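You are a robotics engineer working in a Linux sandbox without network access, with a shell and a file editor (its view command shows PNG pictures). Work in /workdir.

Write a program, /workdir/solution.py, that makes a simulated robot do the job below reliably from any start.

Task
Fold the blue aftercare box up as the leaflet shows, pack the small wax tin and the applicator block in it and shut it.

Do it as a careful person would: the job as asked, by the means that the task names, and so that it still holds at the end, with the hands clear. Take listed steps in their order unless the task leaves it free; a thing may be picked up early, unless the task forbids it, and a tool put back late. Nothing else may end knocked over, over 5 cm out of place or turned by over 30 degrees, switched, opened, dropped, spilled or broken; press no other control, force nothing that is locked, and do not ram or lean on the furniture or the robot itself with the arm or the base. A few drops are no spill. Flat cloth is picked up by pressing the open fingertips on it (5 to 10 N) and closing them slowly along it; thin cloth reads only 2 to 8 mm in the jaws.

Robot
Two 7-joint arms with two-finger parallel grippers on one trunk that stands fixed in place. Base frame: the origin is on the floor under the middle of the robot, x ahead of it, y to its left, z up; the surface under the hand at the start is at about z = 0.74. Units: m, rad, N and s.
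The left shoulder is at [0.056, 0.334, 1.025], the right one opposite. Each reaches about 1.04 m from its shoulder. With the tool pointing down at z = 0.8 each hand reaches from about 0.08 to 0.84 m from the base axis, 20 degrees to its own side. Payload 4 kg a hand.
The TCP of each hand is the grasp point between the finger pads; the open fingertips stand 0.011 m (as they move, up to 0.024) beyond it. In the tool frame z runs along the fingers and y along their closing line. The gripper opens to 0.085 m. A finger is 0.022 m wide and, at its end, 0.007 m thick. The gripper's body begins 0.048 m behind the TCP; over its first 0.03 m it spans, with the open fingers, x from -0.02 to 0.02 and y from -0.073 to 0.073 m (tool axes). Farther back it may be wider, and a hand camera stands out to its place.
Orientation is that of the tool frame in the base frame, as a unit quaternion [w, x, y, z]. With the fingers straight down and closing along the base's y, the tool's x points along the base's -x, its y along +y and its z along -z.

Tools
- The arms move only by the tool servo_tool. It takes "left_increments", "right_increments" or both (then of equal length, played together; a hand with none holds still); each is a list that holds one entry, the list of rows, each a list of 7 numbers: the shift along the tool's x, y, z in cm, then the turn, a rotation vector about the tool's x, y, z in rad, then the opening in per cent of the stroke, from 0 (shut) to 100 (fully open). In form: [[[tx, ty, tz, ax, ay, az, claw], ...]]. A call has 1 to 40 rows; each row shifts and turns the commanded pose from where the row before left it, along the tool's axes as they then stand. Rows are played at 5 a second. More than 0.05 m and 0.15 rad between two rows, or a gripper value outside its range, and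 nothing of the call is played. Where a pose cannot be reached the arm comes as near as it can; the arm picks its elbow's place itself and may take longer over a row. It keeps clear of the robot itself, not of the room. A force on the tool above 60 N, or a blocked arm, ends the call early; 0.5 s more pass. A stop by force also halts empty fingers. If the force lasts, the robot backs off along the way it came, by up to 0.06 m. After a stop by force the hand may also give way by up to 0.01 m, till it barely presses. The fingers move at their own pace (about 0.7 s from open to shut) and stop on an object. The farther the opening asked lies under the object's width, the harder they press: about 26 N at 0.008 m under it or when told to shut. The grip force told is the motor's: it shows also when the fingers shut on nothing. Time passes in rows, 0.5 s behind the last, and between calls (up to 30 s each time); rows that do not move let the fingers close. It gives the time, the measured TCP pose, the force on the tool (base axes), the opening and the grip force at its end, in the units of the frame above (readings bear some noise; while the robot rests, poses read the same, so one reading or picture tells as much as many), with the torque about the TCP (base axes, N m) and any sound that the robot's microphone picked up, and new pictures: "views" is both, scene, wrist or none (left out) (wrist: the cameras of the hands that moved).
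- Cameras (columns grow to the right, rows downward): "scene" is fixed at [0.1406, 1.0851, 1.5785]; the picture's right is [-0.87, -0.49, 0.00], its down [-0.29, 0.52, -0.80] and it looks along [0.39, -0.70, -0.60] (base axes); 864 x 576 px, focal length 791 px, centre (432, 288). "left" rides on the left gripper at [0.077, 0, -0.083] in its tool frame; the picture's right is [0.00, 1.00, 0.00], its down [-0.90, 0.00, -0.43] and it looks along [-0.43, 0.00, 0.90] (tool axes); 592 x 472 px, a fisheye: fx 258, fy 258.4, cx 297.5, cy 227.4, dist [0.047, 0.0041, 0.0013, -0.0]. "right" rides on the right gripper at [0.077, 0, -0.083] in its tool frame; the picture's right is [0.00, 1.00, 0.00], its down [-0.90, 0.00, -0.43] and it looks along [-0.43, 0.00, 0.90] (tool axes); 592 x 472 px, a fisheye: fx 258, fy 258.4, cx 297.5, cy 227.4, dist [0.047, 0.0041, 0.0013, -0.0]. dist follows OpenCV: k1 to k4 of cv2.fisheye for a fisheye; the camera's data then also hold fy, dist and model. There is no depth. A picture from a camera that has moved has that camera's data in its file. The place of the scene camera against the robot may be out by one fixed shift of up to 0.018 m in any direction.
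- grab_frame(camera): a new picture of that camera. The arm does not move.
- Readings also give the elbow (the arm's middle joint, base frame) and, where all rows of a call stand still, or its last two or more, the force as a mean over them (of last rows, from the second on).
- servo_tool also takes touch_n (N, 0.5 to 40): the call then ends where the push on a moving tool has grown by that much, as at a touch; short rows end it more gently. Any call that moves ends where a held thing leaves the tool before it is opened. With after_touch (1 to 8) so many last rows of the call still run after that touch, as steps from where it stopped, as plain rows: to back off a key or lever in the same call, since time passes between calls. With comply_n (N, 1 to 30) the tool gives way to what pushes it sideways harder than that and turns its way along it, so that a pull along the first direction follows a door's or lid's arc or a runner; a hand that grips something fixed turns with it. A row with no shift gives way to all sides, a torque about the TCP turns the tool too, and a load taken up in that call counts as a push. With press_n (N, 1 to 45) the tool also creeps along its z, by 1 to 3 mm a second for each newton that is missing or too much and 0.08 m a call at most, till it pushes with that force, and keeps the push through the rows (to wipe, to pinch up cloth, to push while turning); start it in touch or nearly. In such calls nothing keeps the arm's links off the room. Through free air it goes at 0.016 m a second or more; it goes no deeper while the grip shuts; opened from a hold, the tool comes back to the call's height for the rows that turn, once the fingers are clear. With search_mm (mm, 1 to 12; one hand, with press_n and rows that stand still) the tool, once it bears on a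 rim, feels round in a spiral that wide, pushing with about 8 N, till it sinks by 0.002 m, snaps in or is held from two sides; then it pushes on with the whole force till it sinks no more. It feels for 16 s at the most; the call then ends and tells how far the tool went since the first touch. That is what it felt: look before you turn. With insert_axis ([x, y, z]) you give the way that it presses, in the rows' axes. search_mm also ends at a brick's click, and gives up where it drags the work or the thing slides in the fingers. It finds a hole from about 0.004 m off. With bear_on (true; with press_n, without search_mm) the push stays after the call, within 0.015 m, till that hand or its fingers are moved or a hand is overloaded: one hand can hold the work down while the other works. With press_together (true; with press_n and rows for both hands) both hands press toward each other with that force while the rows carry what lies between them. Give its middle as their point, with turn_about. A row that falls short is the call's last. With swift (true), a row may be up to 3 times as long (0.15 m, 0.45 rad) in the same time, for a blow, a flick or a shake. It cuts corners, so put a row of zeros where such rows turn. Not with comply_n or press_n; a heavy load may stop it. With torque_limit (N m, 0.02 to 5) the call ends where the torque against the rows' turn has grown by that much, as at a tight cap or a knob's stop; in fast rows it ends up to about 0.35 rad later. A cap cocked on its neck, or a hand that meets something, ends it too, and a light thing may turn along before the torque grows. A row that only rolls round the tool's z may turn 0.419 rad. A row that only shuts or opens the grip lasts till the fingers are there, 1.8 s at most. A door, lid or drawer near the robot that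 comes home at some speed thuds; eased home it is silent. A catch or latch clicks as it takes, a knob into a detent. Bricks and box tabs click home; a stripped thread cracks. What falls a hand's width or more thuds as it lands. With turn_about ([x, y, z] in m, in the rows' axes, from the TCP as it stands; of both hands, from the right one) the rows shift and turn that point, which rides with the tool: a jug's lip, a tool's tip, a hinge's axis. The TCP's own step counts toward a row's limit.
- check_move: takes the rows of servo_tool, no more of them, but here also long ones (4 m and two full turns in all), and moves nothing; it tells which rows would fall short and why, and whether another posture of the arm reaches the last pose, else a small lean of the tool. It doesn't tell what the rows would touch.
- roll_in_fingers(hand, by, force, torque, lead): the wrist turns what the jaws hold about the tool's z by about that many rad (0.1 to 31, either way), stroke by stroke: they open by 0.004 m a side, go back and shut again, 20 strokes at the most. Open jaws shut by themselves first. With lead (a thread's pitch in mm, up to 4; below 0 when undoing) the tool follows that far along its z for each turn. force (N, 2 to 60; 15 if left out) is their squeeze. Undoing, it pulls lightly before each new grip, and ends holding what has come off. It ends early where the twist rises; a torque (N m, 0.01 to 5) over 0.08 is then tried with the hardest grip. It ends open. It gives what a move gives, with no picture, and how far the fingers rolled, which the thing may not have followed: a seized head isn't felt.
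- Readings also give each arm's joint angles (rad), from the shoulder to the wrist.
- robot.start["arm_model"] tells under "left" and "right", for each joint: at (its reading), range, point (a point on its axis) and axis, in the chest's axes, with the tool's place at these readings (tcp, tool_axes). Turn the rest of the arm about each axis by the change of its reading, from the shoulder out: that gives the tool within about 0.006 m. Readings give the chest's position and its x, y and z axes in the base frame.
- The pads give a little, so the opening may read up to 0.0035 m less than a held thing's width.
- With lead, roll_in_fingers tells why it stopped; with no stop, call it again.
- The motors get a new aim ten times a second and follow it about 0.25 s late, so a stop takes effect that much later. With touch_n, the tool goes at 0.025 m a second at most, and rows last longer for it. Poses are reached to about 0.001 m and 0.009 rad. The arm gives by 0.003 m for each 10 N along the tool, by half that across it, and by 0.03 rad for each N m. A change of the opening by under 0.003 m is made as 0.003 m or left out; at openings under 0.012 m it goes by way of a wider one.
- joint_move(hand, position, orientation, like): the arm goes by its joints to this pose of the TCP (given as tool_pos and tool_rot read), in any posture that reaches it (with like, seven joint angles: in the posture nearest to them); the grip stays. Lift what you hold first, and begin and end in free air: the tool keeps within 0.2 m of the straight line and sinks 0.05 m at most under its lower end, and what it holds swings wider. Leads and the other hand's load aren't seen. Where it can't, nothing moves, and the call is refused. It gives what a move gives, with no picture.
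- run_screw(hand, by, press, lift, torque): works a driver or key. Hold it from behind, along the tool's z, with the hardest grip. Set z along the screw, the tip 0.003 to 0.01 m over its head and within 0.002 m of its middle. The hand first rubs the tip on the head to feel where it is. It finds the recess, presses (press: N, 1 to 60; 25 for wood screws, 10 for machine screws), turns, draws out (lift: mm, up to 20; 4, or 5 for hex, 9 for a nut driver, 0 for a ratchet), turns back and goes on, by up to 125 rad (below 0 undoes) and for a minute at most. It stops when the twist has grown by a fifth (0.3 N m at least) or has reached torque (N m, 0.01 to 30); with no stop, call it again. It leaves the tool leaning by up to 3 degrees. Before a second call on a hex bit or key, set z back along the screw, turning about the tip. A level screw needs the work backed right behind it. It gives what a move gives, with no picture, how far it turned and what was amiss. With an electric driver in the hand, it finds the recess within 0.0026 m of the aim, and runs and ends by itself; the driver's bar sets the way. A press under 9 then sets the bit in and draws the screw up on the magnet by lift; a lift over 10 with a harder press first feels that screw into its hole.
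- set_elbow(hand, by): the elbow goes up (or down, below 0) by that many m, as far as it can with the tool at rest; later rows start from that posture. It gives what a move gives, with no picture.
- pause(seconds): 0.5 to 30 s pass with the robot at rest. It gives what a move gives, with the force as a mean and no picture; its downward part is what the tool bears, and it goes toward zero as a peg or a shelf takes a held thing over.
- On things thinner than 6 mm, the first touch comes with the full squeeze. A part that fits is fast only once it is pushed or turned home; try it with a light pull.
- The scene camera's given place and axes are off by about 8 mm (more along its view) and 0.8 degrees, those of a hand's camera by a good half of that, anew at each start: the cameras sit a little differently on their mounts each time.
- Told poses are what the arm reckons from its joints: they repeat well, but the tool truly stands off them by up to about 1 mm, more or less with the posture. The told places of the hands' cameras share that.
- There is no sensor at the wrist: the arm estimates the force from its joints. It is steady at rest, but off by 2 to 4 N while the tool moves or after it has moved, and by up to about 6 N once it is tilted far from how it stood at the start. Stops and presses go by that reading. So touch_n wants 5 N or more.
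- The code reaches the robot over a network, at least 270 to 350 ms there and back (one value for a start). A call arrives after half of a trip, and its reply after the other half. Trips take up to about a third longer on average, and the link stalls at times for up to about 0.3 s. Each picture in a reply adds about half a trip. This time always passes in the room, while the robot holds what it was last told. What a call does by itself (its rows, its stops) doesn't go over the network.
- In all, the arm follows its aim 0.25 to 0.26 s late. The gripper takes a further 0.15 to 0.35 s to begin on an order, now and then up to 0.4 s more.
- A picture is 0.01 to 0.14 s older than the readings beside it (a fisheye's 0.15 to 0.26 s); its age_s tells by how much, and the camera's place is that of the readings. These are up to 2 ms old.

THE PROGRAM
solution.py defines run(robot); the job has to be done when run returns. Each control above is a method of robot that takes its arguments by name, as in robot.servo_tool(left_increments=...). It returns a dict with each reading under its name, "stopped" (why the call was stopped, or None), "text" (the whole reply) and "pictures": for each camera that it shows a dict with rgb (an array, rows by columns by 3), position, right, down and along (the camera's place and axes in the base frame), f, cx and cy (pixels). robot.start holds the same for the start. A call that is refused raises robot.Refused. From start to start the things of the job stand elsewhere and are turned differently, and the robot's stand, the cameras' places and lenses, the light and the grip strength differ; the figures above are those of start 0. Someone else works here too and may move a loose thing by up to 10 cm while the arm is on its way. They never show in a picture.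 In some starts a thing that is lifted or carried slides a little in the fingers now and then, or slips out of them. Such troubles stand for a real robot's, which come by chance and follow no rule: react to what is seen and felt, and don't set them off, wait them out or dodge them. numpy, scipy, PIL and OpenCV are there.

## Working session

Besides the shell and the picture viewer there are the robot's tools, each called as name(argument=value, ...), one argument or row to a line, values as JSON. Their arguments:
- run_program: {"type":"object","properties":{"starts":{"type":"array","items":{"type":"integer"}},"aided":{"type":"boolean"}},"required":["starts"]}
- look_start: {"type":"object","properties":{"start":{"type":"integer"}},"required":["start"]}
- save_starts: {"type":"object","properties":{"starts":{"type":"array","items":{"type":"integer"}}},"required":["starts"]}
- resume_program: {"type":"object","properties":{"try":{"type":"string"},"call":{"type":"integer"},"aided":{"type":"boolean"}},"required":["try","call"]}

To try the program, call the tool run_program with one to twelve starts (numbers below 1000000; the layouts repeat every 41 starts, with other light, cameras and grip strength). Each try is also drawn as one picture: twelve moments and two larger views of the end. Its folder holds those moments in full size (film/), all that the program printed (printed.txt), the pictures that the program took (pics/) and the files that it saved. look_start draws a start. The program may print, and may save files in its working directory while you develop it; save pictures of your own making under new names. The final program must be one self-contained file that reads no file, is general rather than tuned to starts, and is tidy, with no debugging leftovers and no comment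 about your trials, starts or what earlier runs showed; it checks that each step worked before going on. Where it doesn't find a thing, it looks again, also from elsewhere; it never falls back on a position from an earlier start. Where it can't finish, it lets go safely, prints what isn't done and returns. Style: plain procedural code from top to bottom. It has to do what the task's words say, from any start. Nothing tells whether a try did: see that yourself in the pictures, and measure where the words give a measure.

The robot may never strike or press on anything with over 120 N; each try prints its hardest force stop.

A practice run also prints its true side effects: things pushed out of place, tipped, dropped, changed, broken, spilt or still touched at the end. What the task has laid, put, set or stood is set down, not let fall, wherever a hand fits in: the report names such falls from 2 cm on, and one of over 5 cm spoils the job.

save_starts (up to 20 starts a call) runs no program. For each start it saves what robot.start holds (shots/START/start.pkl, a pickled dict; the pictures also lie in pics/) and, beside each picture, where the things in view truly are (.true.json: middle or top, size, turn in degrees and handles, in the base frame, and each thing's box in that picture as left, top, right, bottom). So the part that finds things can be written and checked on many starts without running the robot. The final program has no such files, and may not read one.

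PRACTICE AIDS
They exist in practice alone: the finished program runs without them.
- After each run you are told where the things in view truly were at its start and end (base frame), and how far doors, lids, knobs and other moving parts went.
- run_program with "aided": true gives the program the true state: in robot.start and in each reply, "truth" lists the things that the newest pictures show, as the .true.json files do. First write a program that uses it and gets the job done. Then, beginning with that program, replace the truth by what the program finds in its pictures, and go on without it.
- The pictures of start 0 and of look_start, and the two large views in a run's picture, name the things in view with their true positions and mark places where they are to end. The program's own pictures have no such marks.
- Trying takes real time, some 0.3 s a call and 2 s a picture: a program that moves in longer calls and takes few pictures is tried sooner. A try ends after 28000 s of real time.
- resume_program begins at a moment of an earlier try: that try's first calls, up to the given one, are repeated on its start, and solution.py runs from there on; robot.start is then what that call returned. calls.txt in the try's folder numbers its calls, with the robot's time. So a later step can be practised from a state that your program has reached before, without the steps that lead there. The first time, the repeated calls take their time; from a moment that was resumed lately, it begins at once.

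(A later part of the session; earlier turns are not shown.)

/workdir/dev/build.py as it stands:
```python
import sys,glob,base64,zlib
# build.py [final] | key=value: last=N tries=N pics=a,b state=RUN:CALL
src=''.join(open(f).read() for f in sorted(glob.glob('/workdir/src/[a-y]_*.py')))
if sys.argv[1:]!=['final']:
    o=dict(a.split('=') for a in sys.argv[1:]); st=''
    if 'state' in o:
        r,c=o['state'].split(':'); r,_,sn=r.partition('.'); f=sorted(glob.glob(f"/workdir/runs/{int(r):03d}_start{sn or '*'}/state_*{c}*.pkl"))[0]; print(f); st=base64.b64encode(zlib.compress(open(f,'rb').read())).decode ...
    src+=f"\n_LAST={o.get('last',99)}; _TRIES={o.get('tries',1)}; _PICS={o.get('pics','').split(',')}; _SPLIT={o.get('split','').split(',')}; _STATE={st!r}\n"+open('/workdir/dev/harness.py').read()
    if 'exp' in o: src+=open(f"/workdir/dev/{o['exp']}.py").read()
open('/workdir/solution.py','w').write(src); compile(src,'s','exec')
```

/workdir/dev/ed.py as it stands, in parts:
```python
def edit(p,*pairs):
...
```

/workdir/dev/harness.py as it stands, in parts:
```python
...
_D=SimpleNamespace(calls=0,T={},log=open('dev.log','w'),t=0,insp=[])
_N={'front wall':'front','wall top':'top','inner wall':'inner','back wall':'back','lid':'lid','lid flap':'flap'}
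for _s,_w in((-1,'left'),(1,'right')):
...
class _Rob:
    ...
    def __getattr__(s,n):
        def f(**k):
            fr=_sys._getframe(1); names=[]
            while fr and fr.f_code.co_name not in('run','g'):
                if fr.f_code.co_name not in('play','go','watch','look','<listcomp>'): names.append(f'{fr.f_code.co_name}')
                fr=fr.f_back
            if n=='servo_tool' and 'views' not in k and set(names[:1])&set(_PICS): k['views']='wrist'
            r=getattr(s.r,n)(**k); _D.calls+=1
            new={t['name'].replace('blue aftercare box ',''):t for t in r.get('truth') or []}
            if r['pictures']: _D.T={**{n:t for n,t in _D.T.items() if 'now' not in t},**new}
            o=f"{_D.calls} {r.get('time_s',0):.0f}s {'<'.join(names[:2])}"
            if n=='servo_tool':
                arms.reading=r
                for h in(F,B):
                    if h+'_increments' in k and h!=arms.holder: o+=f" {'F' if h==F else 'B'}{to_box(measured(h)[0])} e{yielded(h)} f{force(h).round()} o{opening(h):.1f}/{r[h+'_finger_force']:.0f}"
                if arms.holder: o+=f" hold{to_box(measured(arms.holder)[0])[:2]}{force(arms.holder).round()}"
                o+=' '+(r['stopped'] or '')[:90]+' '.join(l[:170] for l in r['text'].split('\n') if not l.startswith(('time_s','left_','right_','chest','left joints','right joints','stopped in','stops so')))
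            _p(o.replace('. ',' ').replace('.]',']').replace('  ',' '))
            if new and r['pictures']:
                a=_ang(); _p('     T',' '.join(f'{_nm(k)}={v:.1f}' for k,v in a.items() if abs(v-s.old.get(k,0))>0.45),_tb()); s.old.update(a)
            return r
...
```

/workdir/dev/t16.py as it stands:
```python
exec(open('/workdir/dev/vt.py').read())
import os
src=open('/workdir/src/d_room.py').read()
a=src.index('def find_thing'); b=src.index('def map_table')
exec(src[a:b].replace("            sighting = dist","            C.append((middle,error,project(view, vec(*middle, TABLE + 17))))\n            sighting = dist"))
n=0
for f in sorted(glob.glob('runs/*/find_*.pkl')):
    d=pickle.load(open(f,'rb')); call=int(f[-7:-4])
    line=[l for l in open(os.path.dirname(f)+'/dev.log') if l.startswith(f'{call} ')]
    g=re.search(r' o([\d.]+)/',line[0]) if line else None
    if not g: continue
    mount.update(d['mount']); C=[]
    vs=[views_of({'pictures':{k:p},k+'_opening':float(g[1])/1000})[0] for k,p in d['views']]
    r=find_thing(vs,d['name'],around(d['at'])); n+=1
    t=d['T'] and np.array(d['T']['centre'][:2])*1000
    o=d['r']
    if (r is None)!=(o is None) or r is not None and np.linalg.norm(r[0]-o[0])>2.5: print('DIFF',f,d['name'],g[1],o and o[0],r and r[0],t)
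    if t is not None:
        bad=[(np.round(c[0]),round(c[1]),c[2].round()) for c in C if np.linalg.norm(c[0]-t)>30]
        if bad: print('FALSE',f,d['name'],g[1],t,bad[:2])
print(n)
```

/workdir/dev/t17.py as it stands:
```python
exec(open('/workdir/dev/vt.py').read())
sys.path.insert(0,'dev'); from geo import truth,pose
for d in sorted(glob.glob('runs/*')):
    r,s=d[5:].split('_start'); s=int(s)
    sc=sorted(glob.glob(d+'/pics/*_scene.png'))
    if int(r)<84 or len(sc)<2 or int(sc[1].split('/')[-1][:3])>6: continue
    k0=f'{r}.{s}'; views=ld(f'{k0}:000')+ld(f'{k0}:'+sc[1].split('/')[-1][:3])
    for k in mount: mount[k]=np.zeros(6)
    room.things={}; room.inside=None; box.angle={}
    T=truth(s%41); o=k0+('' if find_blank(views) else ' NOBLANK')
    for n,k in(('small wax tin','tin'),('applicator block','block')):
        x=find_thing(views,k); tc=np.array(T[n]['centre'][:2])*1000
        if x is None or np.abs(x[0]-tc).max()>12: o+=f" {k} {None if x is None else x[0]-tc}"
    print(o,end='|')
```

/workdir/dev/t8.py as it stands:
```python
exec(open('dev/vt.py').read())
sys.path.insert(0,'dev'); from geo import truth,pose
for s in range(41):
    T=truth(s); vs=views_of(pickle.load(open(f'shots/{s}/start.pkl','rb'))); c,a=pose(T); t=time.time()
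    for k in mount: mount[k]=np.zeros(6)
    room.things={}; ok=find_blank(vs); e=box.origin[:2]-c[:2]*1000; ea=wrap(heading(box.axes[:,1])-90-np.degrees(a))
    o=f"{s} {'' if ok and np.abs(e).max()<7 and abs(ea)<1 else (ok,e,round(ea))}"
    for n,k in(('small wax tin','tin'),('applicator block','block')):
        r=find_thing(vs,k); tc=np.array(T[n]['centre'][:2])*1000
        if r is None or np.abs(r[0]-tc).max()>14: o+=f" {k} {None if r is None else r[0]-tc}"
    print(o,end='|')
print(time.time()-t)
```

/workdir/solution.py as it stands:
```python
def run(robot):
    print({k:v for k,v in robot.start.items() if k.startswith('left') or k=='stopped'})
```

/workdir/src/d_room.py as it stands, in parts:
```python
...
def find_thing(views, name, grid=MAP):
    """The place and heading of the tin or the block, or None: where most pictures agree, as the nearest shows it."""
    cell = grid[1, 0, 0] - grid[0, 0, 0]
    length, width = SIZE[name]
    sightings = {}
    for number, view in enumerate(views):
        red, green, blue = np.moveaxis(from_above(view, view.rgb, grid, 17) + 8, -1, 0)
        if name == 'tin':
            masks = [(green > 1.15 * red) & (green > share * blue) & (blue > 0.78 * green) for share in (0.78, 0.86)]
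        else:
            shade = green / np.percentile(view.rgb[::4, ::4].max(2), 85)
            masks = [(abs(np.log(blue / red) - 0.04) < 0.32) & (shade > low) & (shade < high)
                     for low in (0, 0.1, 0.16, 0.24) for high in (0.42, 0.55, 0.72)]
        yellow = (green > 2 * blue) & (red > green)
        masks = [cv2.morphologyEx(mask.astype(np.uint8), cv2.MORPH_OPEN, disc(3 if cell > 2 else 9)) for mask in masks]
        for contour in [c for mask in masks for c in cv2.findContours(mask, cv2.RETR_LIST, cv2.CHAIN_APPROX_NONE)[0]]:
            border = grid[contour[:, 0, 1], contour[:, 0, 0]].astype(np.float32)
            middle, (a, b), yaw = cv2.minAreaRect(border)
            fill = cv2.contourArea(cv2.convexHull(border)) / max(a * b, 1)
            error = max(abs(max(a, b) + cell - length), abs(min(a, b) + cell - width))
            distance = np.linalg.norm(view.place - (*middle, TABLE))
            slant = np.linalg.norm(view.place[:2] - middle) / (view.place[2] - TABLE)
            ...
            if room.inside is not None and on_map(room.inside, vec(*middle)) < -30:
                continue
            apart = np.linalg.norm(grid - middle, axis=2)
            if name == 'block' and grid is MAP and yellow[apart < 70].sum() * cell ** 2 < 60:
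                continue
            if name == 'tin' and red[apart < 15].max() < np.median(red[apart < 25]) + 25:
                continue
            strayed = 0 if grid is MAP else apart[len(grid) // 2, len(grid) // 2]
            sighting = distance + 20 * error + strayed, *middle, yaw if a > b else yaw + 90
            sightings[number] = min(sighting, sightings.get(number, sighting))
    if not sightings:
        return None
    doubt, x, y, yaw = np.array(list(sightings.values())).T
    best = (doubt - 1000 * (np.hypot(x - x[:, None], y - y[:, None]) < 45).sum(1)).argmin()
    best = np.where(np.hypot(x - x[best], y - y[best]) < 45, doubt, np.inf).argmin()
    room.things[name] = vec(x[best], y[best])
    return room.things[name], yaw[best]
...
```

View /workdir/dev/m.png

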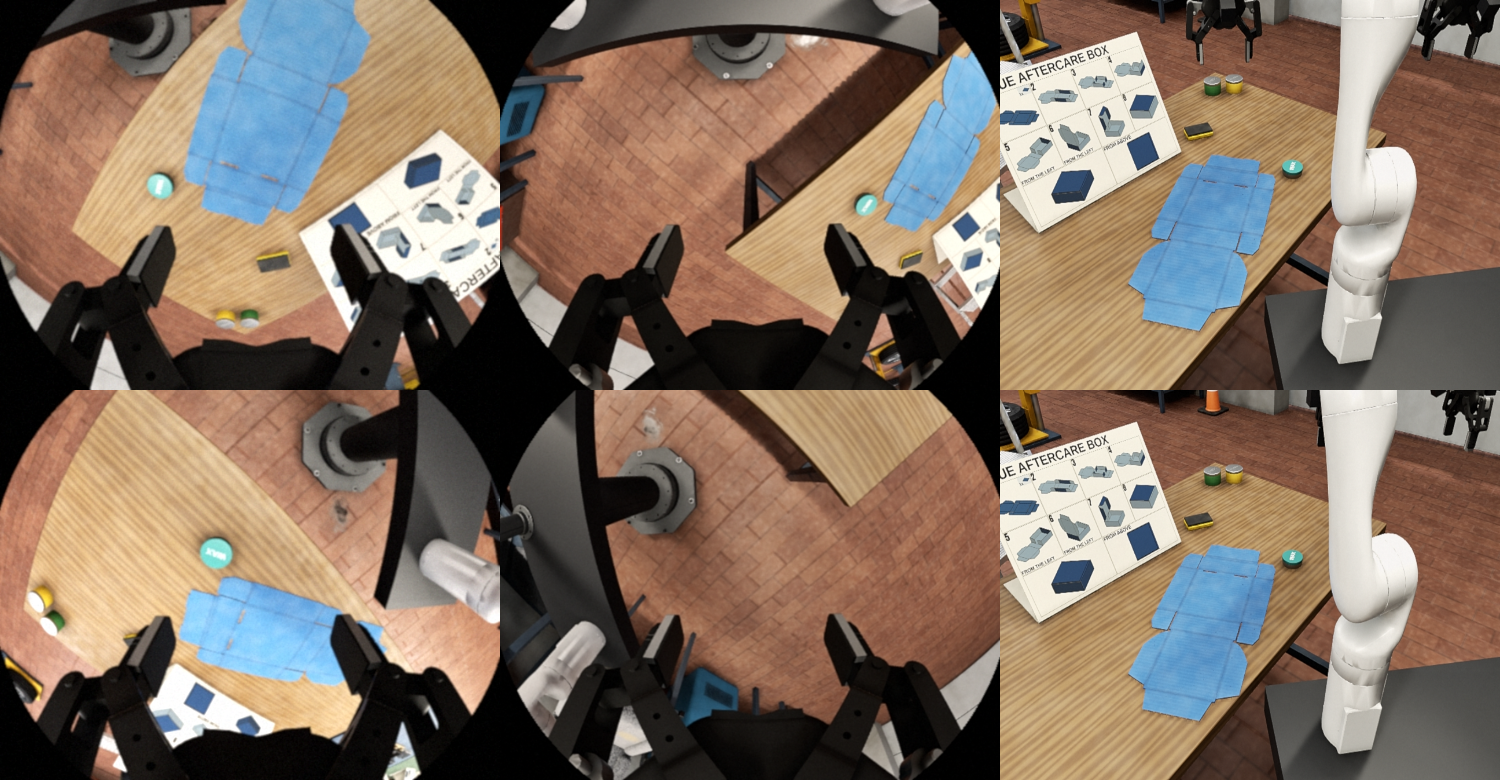

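```bash
cd /workdir && cat > /tmp/e.py <<'EOF'
exec(open('dev/ed.py').read())
edit('d_room.py',
('''        if name == 'tin':
            masks''','''        shade = green / np.percentile(view.rgb[::4, ::4].max(2), 85)
        if name == 'tin':
            masks'''),
('''            shade = green / np.percentile(view.rgb[::4, ::4].max(2), 85)
            masks = [(abs''','''            masks = [(abs'''),
('yellow = (green > 2 * blue) & (red > green)','yellow = (green > 2 * blue) & (red > green) & (red < 1.4 * green)'),
('distance + 20 * error + strayed','distance + 50 * error + 3 * strayed'))
EOF
python3 /tmp/e.py; sed -i "s/T=truth(s%41); o=k0+('' if find_blank(views) else ' NOBLANK')/T=truth(s%41); o=k0+('' if find_blank(views) else ' NOBLANK'); map_table(views)/" dev/t17.py; (python3 dev/t16.py; python3 dev/t8.py) > /tmp/a.txt & python3 dev/t17.py; wait; echo; cat /tmp/a.txt
```

```text
084.13|085.0|085.17|085.18|085.27|085.36|085.5|088.10|088.11 block [12.3  6.8]|088.17|088.30|088.36|088.5|089.10|089.11 block [12.3  6.8]|089.30|089.36|089.5|089.8|094.1|094.10|094.12|094.2|094.3|094.4|094.6|094.7|094.8|094.9|095.138|095.180|095.224|095.266|095.308|095.350|095.392|095.434|095.476|095.96|099.26|099.28|099.29|099.31|099.32|099.33|099.34|099.35|099.37|099.39|099.40|102.1011|102.626 block [ 6.5 13.9]|102.673|102.727|102.776|102.794|102.843|102.861|102.907|102.961|103.2010|103.2011|103.2012|103.2013|103.2015|103.2016|103.2017|103.2018|103.2019|103.2020|
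DIFF runs/102_start626/find_233.pkl block 0.0 [641.9 527.2] None [660. 543.]
DIFF runs/102_start626/find_241.pkl block 0.0 [377.5 543. ] [609.7 577. ] [608. 578.]
DIFF runs/102_start626/find_243.pkl block 0.0 [274.2 473.6] None [608. 578.]
FALSE runs/102_start727/find_191.pkl tin 85.2 [ 681. -165.] [(array([528., -12.]), 22, array([102., 265.]))]
601
0 |1  tin [146.4 297.5]|2 |3  block None|4 |5 |6 |7 |8  tin [-241.7  171.4]|9 |10 |11 |12 |13  block [ 107.4 -140.2]|14  block None|15 |16  block None|17 |18  block [ 1. 28.]|19 |20 |21 |22 |23  block [-14.5   3.6]|24 |25 |26  tin [ -9. -15.]|27  block [-22.7 -10.5]|28 |29 (True, array([-1. , -8.3]), 0)|30 |31 |32 |33 (True, array([-5.7, -7.2]), 0) block None|34 (True, array([-7.8, -1.1]), 0)|35 |36 |37 |38 |39 (True, array([-0.3, -7.3]), -1) tin [ -5. -17.]|40 (True, array([-7.3, -7.4]), -1)|1.0783259868621826
```

```bash
cd /workdir && python3 - <<'EOF'
s=open('dev/harness.py').read()
s=s.replace("""            if n=='servo_tool':
                arms.reading=r
""","""            for h in(F,B): print(_D.calls,'<'.join(names[:2]) or '-','F' if h==F else 'B',*r.get(h+'_joint angles',[0]*7),file=_J,flush=True)
            if n=='servo_tool':
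                arms.reading=r
""").replace("_N={'front wall'","_J=open('joints.txt','w')\n_N={'front wall'",1)
open('dev/harness.py','w').write(s)
EOF
cat > dev/jm.py <<'EOF'
import sys,glob,numpy as np
lim=np.array([3.054,2.199,3.054,2.531,3.054,2.042,3.054])
for d in sorted(glob.glob(f'/workdir/runs/{int(sys.argv[1]):03d}_*')):
    R=[l.split() for l in open(d+'/joints.txt')][8:]; J=np.array([r[3:] for r in R],float)
    m=lim-abs(J); m[:,3]=np.minimum(m[:,3],J[:,3]-0.2)
    print(d.split('start')[1],*[f'j{j+1}={J[m[:,j].argmin(),j]:.2f}({" ".join(R[m[:,j].argmin()][:3])})' for j in range(7) if m[:,j].min()<0.2])
EOF
cat dev/sum.py; cp -r src dev/src_v4; python3 dev/build.py tries=5
```

```text
import sys,glob,re
# per try: peak force, stops, troubles, put_back/unwind use, last sightings
for d in sorted(glob.glob(f'/workdir/runs/{int(sys.argv[1]):03d}_*')):
    L=open(d+'/dev.log').read().splitlines(); pk=(0,''); odd=[]
    for l in L:
        for m in re.finditer(r'(?: f|\])\[([-\d. ]+)\]',l):
            v=[float(x) for x in m[1].split()]
            if len(v)==3:
                n=sum(x*x for x in v)**.5
                if n>pk[0]: pk=(round(n),' '.join(l.split()[:3]))
        m=re.match(r'(\d+) \d+s (\S+) [FB]\[.*?\] e\[.*?\] f\[(.*?)\]',l)
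        if m and not re.match('bear|lift_edge|roll_over|slide_box|raise_back|break_wing|shut|fold_wings',m[2]) and sum(float(x)**2 for x in m[3].split())**.5>11: odd.append(f'{m[1]}:{m[2]}[{m[3].strip()}]')
    t='\n'.join(L)
    print(d.split('/')[-1],'peak',*pk,'put_back',len(re.findall(r's put_back',t))//3,'unwind',len(re.findall(r's unwind',t)),'presses',len(re.findall('bear<press_tabs',t))//2,'tucks',len(re.findall(r's tuck_flap',t))//4,'odd',*odd[:6])
```

run_program(
  starts=[2015,2020,2021,2022,2023,2025,2028,2029,2030,2031,2033,2034],
  aided=true,
)

```text
start 2015: the program ran to its end; ended at 732 s after 183 calls; force stops 0; side effects: none; picture: runs/105_start2015/film.png
truly, at the start (base frame, m): blue aftercare box middle [0.58, 0.178, 0.741], turned -14.0 degrees; small wax tin middle [0.478, -0.188, 0.749], turned -113.0 degrees; blue aftercare box inside top [0.581, 0.18, 0.743], turned -14.0 degrees; applicator block middle [0.688, -0.17, 0.749], turned -158.0 degrees; blue aftercare box left side middle [0.481, 0.204, 0.741], turned to -0.0 degrees (shut 90.0, open 0.0); blue aftercare box inner wall middle [0.539, 0.019, 0.741], turned to 0.0 degrees (shut 90.0, open 0.0); blue aftercare box left back ear middle [0.508, 0.307, 0.741], turned to 0.0 degrees (shut 90.0, open 0.0); blue aftercare box wall top middle [0.547, 0.047, 0.741], turned to -0.0 degrees (shut 90.0, open 0.0); blue aftercare box back wall middle [0.607, 0.282, 0.741], turned to -0.0 degrees (shut 90.0, open 0.0); blue aftercare box left front ear middle [0.455, 0.1, 0.741], turned to -0.0 degrees (shut 90.0, open 0.0); blue aftercare box front wall middle [0.554, 0.075, 0.741], turned to -0.0 degrees (shut 90.0, open 0.0); blue aftercare box right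 front ear middle [0.652, 0.049, 0.741], turned to -0.0 degrees (shut 90.0, open 0.0); blue aftercare box left lid wing middle [0.544, 0.407, 0.741], turned to 0.0 degrees (shut 90.0, open 0.0); blue aftercare box right side middle [0.679, 0.153, 0.741], turned to -0.0 degrees (shut 90.0, open 0.0); blue aftercare box lid middle [0.632, 0.381, 0.741], turned to 0.0 degrees (shut 90.0, open 0.0); blue aftercare box right back ear middle [0.705, 0.257, 0.741], turned to 0.0 degrees (shut 90.0, open 0.0)
truly, at the end (base frame, m): blue aftercare box inside top [0.529, 0.157, 0.743], turned -10.0 degrees; blue aftercare box wall top middle [0.515, 0.078, 0.793], turned to 87.3 degrees (shut 90.0, open 0.0); blue aftercare box front wall middle [0.514, 0.075, 0.767], turned to 89.4 degrees (shut 90.0, open 0.0); blue aftercare box lid flap middle [0.516, 0.087, 0.77], turned to 86.6 degrees (shut 90.0, open 0.0); blue aftercare box inner wall middle [0.516, 0.082, 0.768], turned to 91.9 degrees (shut 90.0, open 0.0); blue aftercare box lid middle [0.53, 0.163, 0.791], turned to 93.1 degrees (shut 90.0, open 0.0); blue aftercare box left lid wing middle [0.462, 0.172, 0.772], turned to 98.4 degrees (shut 90.0, open 0.0); blue aftercare box right lid wing middle [0.599, 0.147, 0.772], turned to 95.8 degrees (shut 90.0, open 0.0); blue aftercare box right side middle [0.605, 0.142, 0.767], turned to 89.4 degrees (shut 90.0, open 0.0); blue aftercare box left side middle [0.454, 0.169, 0.767], turned to 89.4 degrees (shut 90.0, open 0.0); blue aftercare box back wall middle [0.544, 0.237, 0.767], turned to 87.6 degrees (shut 90.0, open 0.0); leaflet middle [0.868, 0.18, 0.873], turned -96.0 degrees
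truly, parts that move: blue aftercare box left side turns from 90 (shut) to 0 (open) degrees: -0 at the start, -0 to 148.6 on the way, 89.4 at the end; blue aftercare box inner wall turns from 90 (shut) to 0 (open) degrees: 0 at the start, -7 to 124.1 on the way, 91.9 at the end; blue aftercare box left back ear turns from 90 (shut) to 0 (open) degrees: 0 at the start, -34.9 to 157.6 on the way, 89.4 at the end; blue aftercare box wall top turns from 90 (shut) to 0 (open) degrees: -0 at the start, -2.6 to 88.7 on the way, 87.3 at the end; blue aftercare box back wall turns from 90 (shut) to 0 (open) degrees: -0 at the start, -0.2 to 90.6 on the way, 87.6 at the end; blue aftercare box left front ear turns from 90 (shut) to 0 (open) degrees: -0 at the start, -34.9 to 158.9 on the way, 89.6 at the end; blue aftercare box front wall turns from 90 (shut) to 0 (open) degrees: -0 at the start, -0 to 91.4 on the way, 89.4 at the end; blue aftercare box right front ear turns from 90 (shut) to 0 (open) degrees: -0 at the start, -26.3 to 159 on the way, 89.6 at the end
The box is folded, packed and shut.

start 2020: the program ran to its end; ended at 1115 s after 309 calls; force stops 0; side effects: none; picture: runs/105_start2020/film.png
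truly, at the start (base frame, m): blue aftercare box middle [0.435, 0.533, 0.741], turned 70.0 degrees; small wax tin middle [0.53, 0.323, 0.749], turned -23.0 degrees; blue aftercare box inside top [0.433, 0.534, 0.743], turned 70.0 degrees; applicator block middle [0.749, 0.566, 0.749], turned 104.0 degrees; blue aftercare box left side middle [0.4, 0.437, 0.741], turned to -0.0 degrees (shut 90.0, open 0.0); blue aftercare box back wall middle [0.334, 0.57, 0.741], turned to -0.0 degrees (shut 90.0, open 0.0); blue aftercare box front wall middle [0.536, 0.496, 0.741], turned to -0.0 degrees (shut 90.0, open 0.0); blue aftercare box left back ear middle [0.3, 0.474, 0.741], turned to 0.0 degrees (shut 90.0, open 0.0); blue aftercare box right side middle [0.47, 0.629, 0.741], turned to -0.0 degrees (shut 90.0, open 0.0); blue aftercare box left front ear middle [0.501, 0.4, 0.741], turned to -0.0 degrees (shut 90.0, open 0.0); blue aftercare box wall top middle [0.563, 0.486, 0.741], turned to -0.0 degrees (shut 90.0, open 0.0); blue aftercare box right back ear middle [0.37, 0.666, 0.741], turned to 0.0 degrees (shut 90.0, open 0.0); blue aftercare box inner wall middle [0.589, 0.476, 0.741], turned to 0.0 degrees (shut 90.0, open 0.0); blue aftercare box right front ear middle [0.571, 0.592, 0.741], turned to -0.0 degrees (shut 90.0, open 0.0); blue aftercare box lid middle [0.239, 0.606, 0.741], turned to 0.0 degrees (shut 90.0, open 0.0); blue aftercare box left lid wing middle [0.204, 0.521, 0.741], turned to 0.0 degrees (shut 90.0, open 0.0)
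truly, at the end (base frame, m): blue aftercare box inside top [0.531, 0.22, 0.743], turned 0.0 degrees; blue aftercare box wall top middle [0.531, 0.14, 0.793], turned to 89.2 degrees (shut 90.0, open 0.0); blue aftercare box front wall middle [0.531, 0.137, 0.767], turned to 89.4 degrees (shut 90.0, open 0.0); blue aftercare box lid flap middle [0.531, 0.148, 0.769], turned to 86.5 degrees (shut 90.0, open 0.0); blue aftercare box inner wall middle [0.531, 0.144, 0.767], turned to 90.0 degrees (shut 90.0, open 0.0); blue aftercare box lid middle [0.531, 0.226, 0.791], turned to 93.3 degrees (shut 90.0, open 0.0); blue aftercare box left lid wing middle [0.461, 0.222, 0.772], turned to 97.5 degrees (shut 90.0, open 0.0); blue aftercare box right lid wing middle [0.602, 0.223, 0.772], turned to 93.5 degrees (shut 90.0, open 0.0); blue aftercare box left side middle [0.454, 0.218, 0.767], turned to 89.8 degrees (shut 90.0, open 0.0); blue aftercare box right side middle [0.608, 0.219, 0.767], turned to 89.4 degrees (shut 90.0, open 0.0); blue aftercare box left back ear middle [0.482, 0.297, 0.767], turned to 89.5 degrees (shut 90.0, open 0.0); blue aftercare box back wall middle [0.53, 0.301, 0.767], turned to 87.6 degrees (shut 90.0, open 0.0)
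truly, parts that move: blue aftercare box left side turns from 90 (shut) to 0 (open) degrees: -0 at the start, -0 to 147.6 on the way, 89.8 at the end; blue aftercare box back wall turns from 90 (shut) to 0 (open) degrees: -0 at the start, -1.6 to 90.6 on the way, 87.6 at the end; blue aftercare box front wall turns from 90 (shut) to 0 (open) degrees: -0 at the start, -0.1 to 91.2 on the way, 89.4 at the end; blue aftercare box left back ear turns from 90 (shut) to 0 (open) degrees: 0 at the start, -30.7 to 156.9 on the way, 89.5 at the end; blue aftercare box right side turns from 90 (shut) to 0 (open) degrees: -0 at the start, -0 to 146.8 on the way, 89.4 at the end; blue aftercare box left front ear turns from 90 (shut) to 0 (open) degrees: -0 at the start, -30.8 to 158.6 on the way, 89.6 at the end; blue aftercare box wall top turns from 90 (shut) to 0 (open) degrees: -0 at the start, -2.9 to 90.2 on the way, 89.2 at the end; blue aftercare box right back ear turns from 90 (shut) to 0 (open) degrees: 0 at the start, -27.9 to 158.4 on the way, 89.5 at the end
Trying to raise the front wall: the end panel did not come up
Trying to raise the front wall: the end panel did not come up
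Trying to raise the front wall: the end panel did not come up
Trying to pack the block: the block is no longer where it was
The box is folded, packed and shut.

start 2021: the program ran to its end; ended at 792 s after 207 calls; force stops 0; side effects: none; picture: runs/105_start2021/film.png
truly, at the start (base frame, m): blue aftercare box middle [0.557, 0.079, 0.741], turned 30.0 degrees; small wax tin middle [0.578, -0.169, 0.749], turned -134.0 degrees; blue aftercare box inside top [0.556, 0.08, 0.743], turned 30.0 degrees; applicator block middle [0.807, -0.169, 0.749], turned -64.0 degrees; blue aftercare box left back ear middle [0.415, 0.119, 0.741], turned to 0.0 degrees (shut 90.0, open 0.0); blue aftercare box left side middle [0.469, 0.027, 0.741], turned to 0.0 degrees (shut 90.0, open 0.0); blue aftercare box back wall middle [0.503, 0.171, 0.741], turned to -0.0 degrees (shut 90.0, open 0.0); blue aftercare box left lid wing middle [0.37, 0.215, 0.741], turned to 0.0 degrees (shut 90.0, open 0.0); blue aftercare box left front ear middle [0.524, -0.066, 0.741], turned to -0.0 degrees (shut 90.0, open 0.0); blue aftercare box lid middle [0.451, 0.259, 0.741], turned to -0.0 degrees (shut 90.0, open 0.0); blue aftercare box right back ear middle [0.591, 0.223, 0.741], turned to 0.0 degrees (shut 90.0, open 0.0); blue aftercare box right side middle [0.645, 0.131, 0.741], turned to -0.0 degrees (shut 90.0, open 0.0); blue aftercare box front wall middle [0.611, -0.014, 0.741], turned to -0.0 degrees (shut 90.0, open 0.0); blue aftercare box inner wall middle [0.64, -0.063, 0.741], turned to -0.0 degrees (shut 90.0, open 0.0); blue aftercare box right lid wing middle [0.528, 0.308, 0.741], turned to 0.0 degrees (shut 90.0, open 0.0); blue aftercare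 box wall top middle [0.626, -0.039, 0.741], turned to -0.0 degrees (shut 90.0, open 0.0)
truly, at the end (base frame, m): blue aftercare box inside top [0.533, 0.078, 0.743], turned 2.0 degrees; blue aftercare box wall top middle [0.536, -0.003, 0.793], turned to 88.1 degrees (shut 90.0, open 0.0); blue aftercare box front wall middle [0.537, -0.006, 0.767], turned to 89.4 degrees (shut 90.0, open 0.0); blue aftercare box lid flap middle [0.536, 0.006, 0.77], turned to 86.6 degrees (shut 90.0, open 0.0); blue aftercare box inner wall middle [0.536, 0.001, 0.768], turned to 91.1 degrees (shut 90.0, open 0.0); blue aftercare box lid middle [0.533, 0.083, 0.791], turned to 93.1 degrees (shut 90.0, open 0.0); blue aftercare box left lid wing middle [0.464, 0.077, 0.772], turned to 98.4 degrees (shut 90.0, open 0.0); blue aftercare box right lid wing middle [0.603, 0.083, 0.772], turned to 96.1 degrees (shut 90.0, open 0.0); blue aftercare box right side middle [0.61, 0.079, 0.767], turned to 89.4 degrees (shut 90.0, open 0.0); blue aftercare box left side middle [0.456, 0.073, 0.767], turned to 89.4 degrees (shut 90.0, open 0.0); blue aftercare box back wall middle [0.53, 0.159, 0.767], turned to 87.6 degrees (shut 90.0, open 0.0)
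truly, parts that move: blue aftercare box left back ear turns from 90 (shut) to 0 (open) degrees: 0 at the start, -29.3 to 157 on the way, 89.4 at the end; blue aftercare box left side turns from 90 (shut) to 0 (open) degrees: 0 at the start, 0 to 147.2 on the way, 89.4 at the end; blue aftercare box back wall turns from 90 (shut) to 0 (open) degrees: -0 at the start, -0.6 to 90.6 on the way, 87.6 at the end; blue aftercare box left lid wing turns from 90 (shut) to 0 (open) degrees: 0 at the start, 0 to 166.1 on the way, 98.4 at the end; blue aftercare box left front ear turns from 90 (shut) to 0 (open) degrees: -0 at the start, -29.4 to 158.5 on the way, 89.6 at the end; blue aftercare box lid turns from 90 (shut) to 0 (open) degrees: -0 at the start, -0 to 93.1 on the way, 93.1 at the end; blue aftercare box right back ear turns from 90 (shut) to 0 (open) degrees: 0 at the start, -27.9 to 157.2 on the way, 89.5 at the end; blue aftercare box right side turns from 90 (shut) to 0 (open) degrees: -0 at the start, -0 to 146.7 on the way, 89.4 at the end
The box is folded, packed and shut.

start 2022: the program ran to its end; ended at 780 s after 209 calls; force stops 0; side effects: none; picture: runs/105_start2022/film.png
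truly, at the start (base frame, m): blue aftercare box middle [0.544, 0.138, 0.741], turned -21.0 degrees; small wax tin middle [0.624, -0.183, 0.749], turned -60.0 degrees; blue aftercare box inside top [0.544, 0.14, 0.743], turned -21.0 degrees; applicator block middle [0.833, -0.067, 0.749], turned 33.0 degrees; blue aftercare box left side middle [0.448, 0.175, 0.741], turned to -0.0 degrees (shut 90.0, open 0.0); blue aftercare box left back ear middle [0.487, 0.274, 0.741], turned to 0.0 degrees (shut 90.0, open 0.0); blue aftercare box back wall middle [0.582, 0.238, 0.741], turned to -0.0 degrees (shut 90.0, open 0.0); blue aftercare box left front ear middle [0.41, 0.075, 0.741], turned to -0.0 degrees (shut 90.0, open 0.0); blue aftercare box front wall middle [0.505, 0.038, 0.741], turned to -0.0 degrees (shut 90.0, open 0.0); blue aftercare box right side middle [0.639, 0.102, 0.741], turned to -0.0 degrees (shut 90.0, open 0.0); blue aftercare box right back ear middle [0.677, 0.201, 0.741], turned to 0.0 degrees (shut 90.0, open 0.0); blue aftercare box lid middle [0.619, 0.334, 0.741], turned to 0.0 degrees (shut 90.0, open 0.0); blue aftercare box left lid wing middle [0.534, 0.37, 0.741], turned to 0.0 degrees (shut 90.0, open 0.0); blue aftercare box wall top middle [0.495, 0.011, 0.741], turned to -0.0 degrees (shut 90.0, open 0.0); blue aftercare box inner wall middle [0.484, -0.015, 0.741], turned to 0.0 degrees (shut 90.0, open 0.0); blue aftercare box right front ear middle [0.6, 0.001, 0.741], turned to -0.0 degrees (shut 90.0, open 0.0)
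truly, at the end (base frame, m): blue aftercare box inside top [0.497, 0.015, 0.743], turned 0.0 degrees; blue aftercare box wall top middle [0.497, -0.065, 0.793], turned to 87.9 degrees (shut 90.0, open 0.0); blue aftercare box lid flap middle [0.497, -0.057, 0.77], turned to 86.7 degrees (shut 90.0, open 0.0); blue aftercare box front wall middle [0.497, -0.069, 0.767], turned to 89.4 degrees (shut 90.0, open 0.0); blue aftercare box inner wall middle [0.497, -0.061, 0.768], turned to 91.3 degrees (shut 90.0, open 0.0); blue aftercare box lid middle [0.497, 0.02, 0.792], turned to 93.0 degrees (shut 90.0, open 0.0); blue aftercare box left lid wing middle [0.428, 0.017, 0.772], turned to 98.2 degrees (shut 90.0, open 0.0); blue aftercare box right lid wing middle [0.567, 0.018, 0.772], turned to 95.5 degrees (shut 90.0, open 0.0); blue aftercare box right side middle [0.574, 0.014, 0.767], turned to 89.4 degrees (shut 90.0, open 0.0); blue aftercare box left side middle [0.42, 0.013, 0.767], turned to 89.4 degrees (shut 90.0, open 0.0); blue aftercare box back wall middle [0.497, 0.096, 0.767], turned to 87.6 degrees (shut 90.0, open 0.0)
truly, parts that move: blue aftercare box left side turns from 90 (shut) to 0 (open) degrees: -0 at the start, -0 to 146.8 on the way, 89.4 at the end; blue aftercare box left back ear turns from 90 (shut) to 0 (open) degrees: 0 at the start, -27.9 to 157.7 on the way, 89.4 at the end; blue aftercare box back wall turns from 90 (shut) to 0 (open) degrees: -0 at the start, -0.6 to 90.5 on the way, 87.6 at the end; blue aftercare box left front ear turns from 90 (shut) to 0 (open) degrees: -0 at the start, -27.9 to 159 on the way, 89.6 at the end; blue aftercare box front wall turns from 90 (shut) to 0 (open) degrees: -0 at the start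, -0 to 91.4 on the way, 89.4 at the end; blue aftercare box right side turns from 90 (shut) to 0 (open) degrees: -0 at the start, -0 to 145.9 on the way, 89.4 at the end; blue aftercare box right back ear turns from 90 (shut) to 0 (open) degrees: 0 at the start, -26.5 to 155.6 on the way, 89.5 at the end; blue aftercare box lid turns from 90 (shut) to 0 (open) degrees: 0 at the start, -0.1 to 93 on the way, 93 at the end
The box is folded, packed and shut.

start 2023: the program ran to its end; ended at 849 s after 218 calls; force stops 0; side effects: none; picture: runs/105_start2023/film.png
truly, at the start (base frame, m): blue aftercare box middle [0.554, 0.15, 0.741], turned 26.0 degrees; small wax tin middle [0.445, -0.064, 0.749], turned 66.0 degrees; blue aftercare box inside top [0.553, 0.152, 0.743], turned 26.0 degrees; applicator block middle [0.741, -0.135, 0.749], turned 109.0 degrees; blue aftercare box back wall middle [0.506, 0.246, 0.741], turned to -0.0 degrees (shut 90.0, open 0.0); blue aftercare box left back ear middle [0.415, 0.201, 0.741], turned to 0.0 degrees (shut 90.0, open 0.0); blue aftercare box lid middle [0.461, 0.338, 0.741], turned to 0.0 degrees (shut 90.0, open 0.0); blue aftercare box right back ear middle [0.598, 0.291, 0.741], turned to 0.0 degrees (shut 90.0, open 0.0); blue aftercare box left side middle [0.462, 0.105, 0.741], turned to -0.0 degrees (shut 90.0, open 0.0); blue aftercare box left lid wing middle [0.377, 0.3, 0.741], turned to 0.0 degrees (shut 90.0, open 0.0); blue aftercare box right side middle [0.645, 0.196, 0.741], turned to -0.0 degrees (shut 90.0, open 0.0); blue aftercare box right lid wing middle [0.542, 0.381, 0.741], turned to 0.0 degrees (shut 90.0, open 0.0); blue aftercare box lid flap middle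 [0.418, 0.425, 0.741], turned to 0.0 degrees (shut 90.0, open 0.0); blue aftercare box front wall middle [0.602, 0.054, 0.741], turned to -0.0 degrees (shut 90.0, open 0.0); blue aftercare box left front ear middle [0.51, 0.009, 0.741], turned to -0.0 degrees (shut 90.0, open 0.0); blue aftercare box wall top middle [0.614, 0.028, 0.741], turned to -0.0 degrees (shut 90.0, open 0.0)
truly, at the end (base frame, m): blue aftercare box inside top [0.515, 0.022, 0.743], turned -1.0 degrees; blue aftercare box wall top middle [0.515, -0.059, 0.793], turned to 86.2 degrees (shut 90.0, open 0.0); blue aftercare box front wall middle [0.515, -0.062, 0.767], turned to 89.4 degrees (shut 90.0, open 0.0); blue aftercare box lid flap middle [0.515, -0.05, 0.77], turned to 86.7 degrees (shut 90.0, open 0.0); blue aftercare box inner wall middle [0.515, -0.055, 0.768], turned to 93.0 degrees (shut 90.0, open 0.0); blue aftercare box lid middle [0.515, 0.027, 0.792], turned to 93.1 degrees (shut 90.0, open 0.0); blue aftercare box right lid wing middle [0.586, 0.023, 0.772], turned to 95.2 degrees (shut 90.0, open 0.0); blue aftercare box left side middle [0.439, 0.021, 0.767], turned to 89.6 degrees (shut 90.0, open 0.0); blue aftercare box right side middle [0.592, 0.019, 0.767], turned to 89.4 degrees (shut 90.0, open 0.0); blue aftercare box back wall middle [0.516, 0.103, 0.767], turned to 87.6 degrees (shut 90.0, open 0.0)
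truly, parts that move: blue aftercare box back wall turns from 90 (shut) to 0 (open) degrees: -0 at the start, -0.4 to 90.6 on the way, 87.6 at the end; blue aftercare box left back ear turns from 90 (shut) to 0 (open) degrees: 0 at the start, -27.9 to 157.1 on the way, 89.4 at the end; blue aftercare box lid turns from 90 (shut) to 0 (open) degrees: 0 at the start, 0 to 93.1 on the way, 93.1 at the end; blue aftercare box right back ear turns from 90 (shut) to 0 (open) degrees: 0 at the start, -26.4 to 157.9 on the way, 89.5 at the end; blue aftercare box left side turns from 90 (shut) to 0 (open) degrees: -0 at the start, -0 to 146.7 on the way, 89.6 at the end; blue aftercare box left lid wing turns from 90 (shut) to 0 (open) degrees: 0 at the start, 0 to 168.5 on the way, 99.9 at the end; blue aftercare box right side turns from 90 (shut) to 0 (open) degrees: -0 at the start, -0 to 145.8 on the way, 89.4 at the end; blue aftercare box right lid wing turns from 90 (shut) to 0 (open) degrees: 0 at the start, 0 to 160.2 on the way, 95.2 at the end
The box is folded, packed and shut.

start 2025: the program ran to its end; ended at 784 s after 204 calls; force stops 0; side effects: none; picture: runs/105_start2025/film.png
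truly, at the start (base frame, m): blue aftercare box middle [0.598, 0.251, 0.741], turned 4.0 degrees; small wax tin middle [0.649, -0.077, 0.749], turned -110.0 degrees; blue aftercare box inside top [0.598, 0.253, 0.743], turned 4.0 degrees; applicator block middle [0.749, -0.033, 0.749], turned -141.0 degrees; blue aftercare box left back ear middle [0.488, 0.35, 0.741], turned to 0.0 degrees (shut 90.0, open 0.0); blue aftercare box left side middle [0.496, 0.244, 0.741], turned to -0.0 degrees (shut 90.0, open 0.0); blue aftercare box left lid wing middle [0.491, 0.456, 0.741], turned to 0.0 degrees (shut 90.0, open 0.0); blue aftercare box back wall middle [0.59, 0.358, 0.741], turned to -0.0 degrees (shut 90.0, open 0.0); blue aftercare box lid middle [0.583, 0.46, 0.741], turned to 0.0 degrees (shut 90.0, open 0.0); blue aftercare box left front ear middle [0.504, 0.137, 0.741], turned to -0.0 degrees (shut 90.0, open 0.0); blue aftercare box inner wall middle [0.61, 0.087, 0.741], turned to 0.0 degrees (shut 90.0, open 0.0); blue aftercare box front wall middle [0.606, 0.144, 0.741], turned to -0.0 degrees (shut 90.0, open 0.0); blue aftercare box right back ear middle [0.692, 0.365, 0.741], turned to 0.0 degrees (shut 90.0, open 0.0); blue aftercare box lid flap middle [0.575, 0.557, 0.741], turned to 0.0 degrees (shut 90.0, open 0.0); blue aftercare box wall top middle [0.608, 0.115, 0.741], turned to -0.0 degrees (shut 90.0, open 0.0); blue aftercare box right side middle [0.7, 0.259, 0.741], turned to -0.0 degrees (shut 90.0, open 0.0)
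truly, at the end (base frame, m): blue aftercare box middle [0.547, 0.122, 0.741], turned 0.0 degrees; blue aftercare box inside top [0.547, 0.124, 0.743], turned 0.0 degrees; blue aftercare box wall top middle [0.547, 0.043, 0.793], turned to 88.7 degrees (shut 90.0, open 0.0); blue aftercare box front wall middle [0.547, 0.04, 0.767], turned to 89.4 degrees (shut 90.0, open 0.0); blue aftercare box lid flap middle [0.547, 0.052, 0.769], turned to 86.4 degrees (shut 90.0, open 0.0); blue aftercare box inner wall middle [0.547, 0.047, 0.767], turned to 90.5 degrees (shut 90.0, open 0.0); blue aftercare box lid middle [0.547, 0.129, 0.791], turned to 93.4 degrees (shut 90.0, open 0.0); blue aftercare box left lid wing middle [0.477, 0.126, 0.772], turned to 96.7 degrees (shut 90.0, open 0.0); blue aftercare box right lid wing middle [0.617, 0.126, 0.772], turned to 96.1 degrees (shut 90.0, open 0.0); blue aftercare box right side middle [0.624, 0.122, 0.767], turned to 89.4 degrees (shut 90.0, open 0.0); blue aftercare box left side middle [0.47, 0.122, 0.767], turned to 89.6 degrees (shut 90.0, open 0.0); blue aftercare box back wall middle [0.547, 0.205, 0.767], turned to 87.6 degrees (shut 90.0, open 0.0); leaflet middle [0.956, 0.158, 0.873], turned -87.0 degrees
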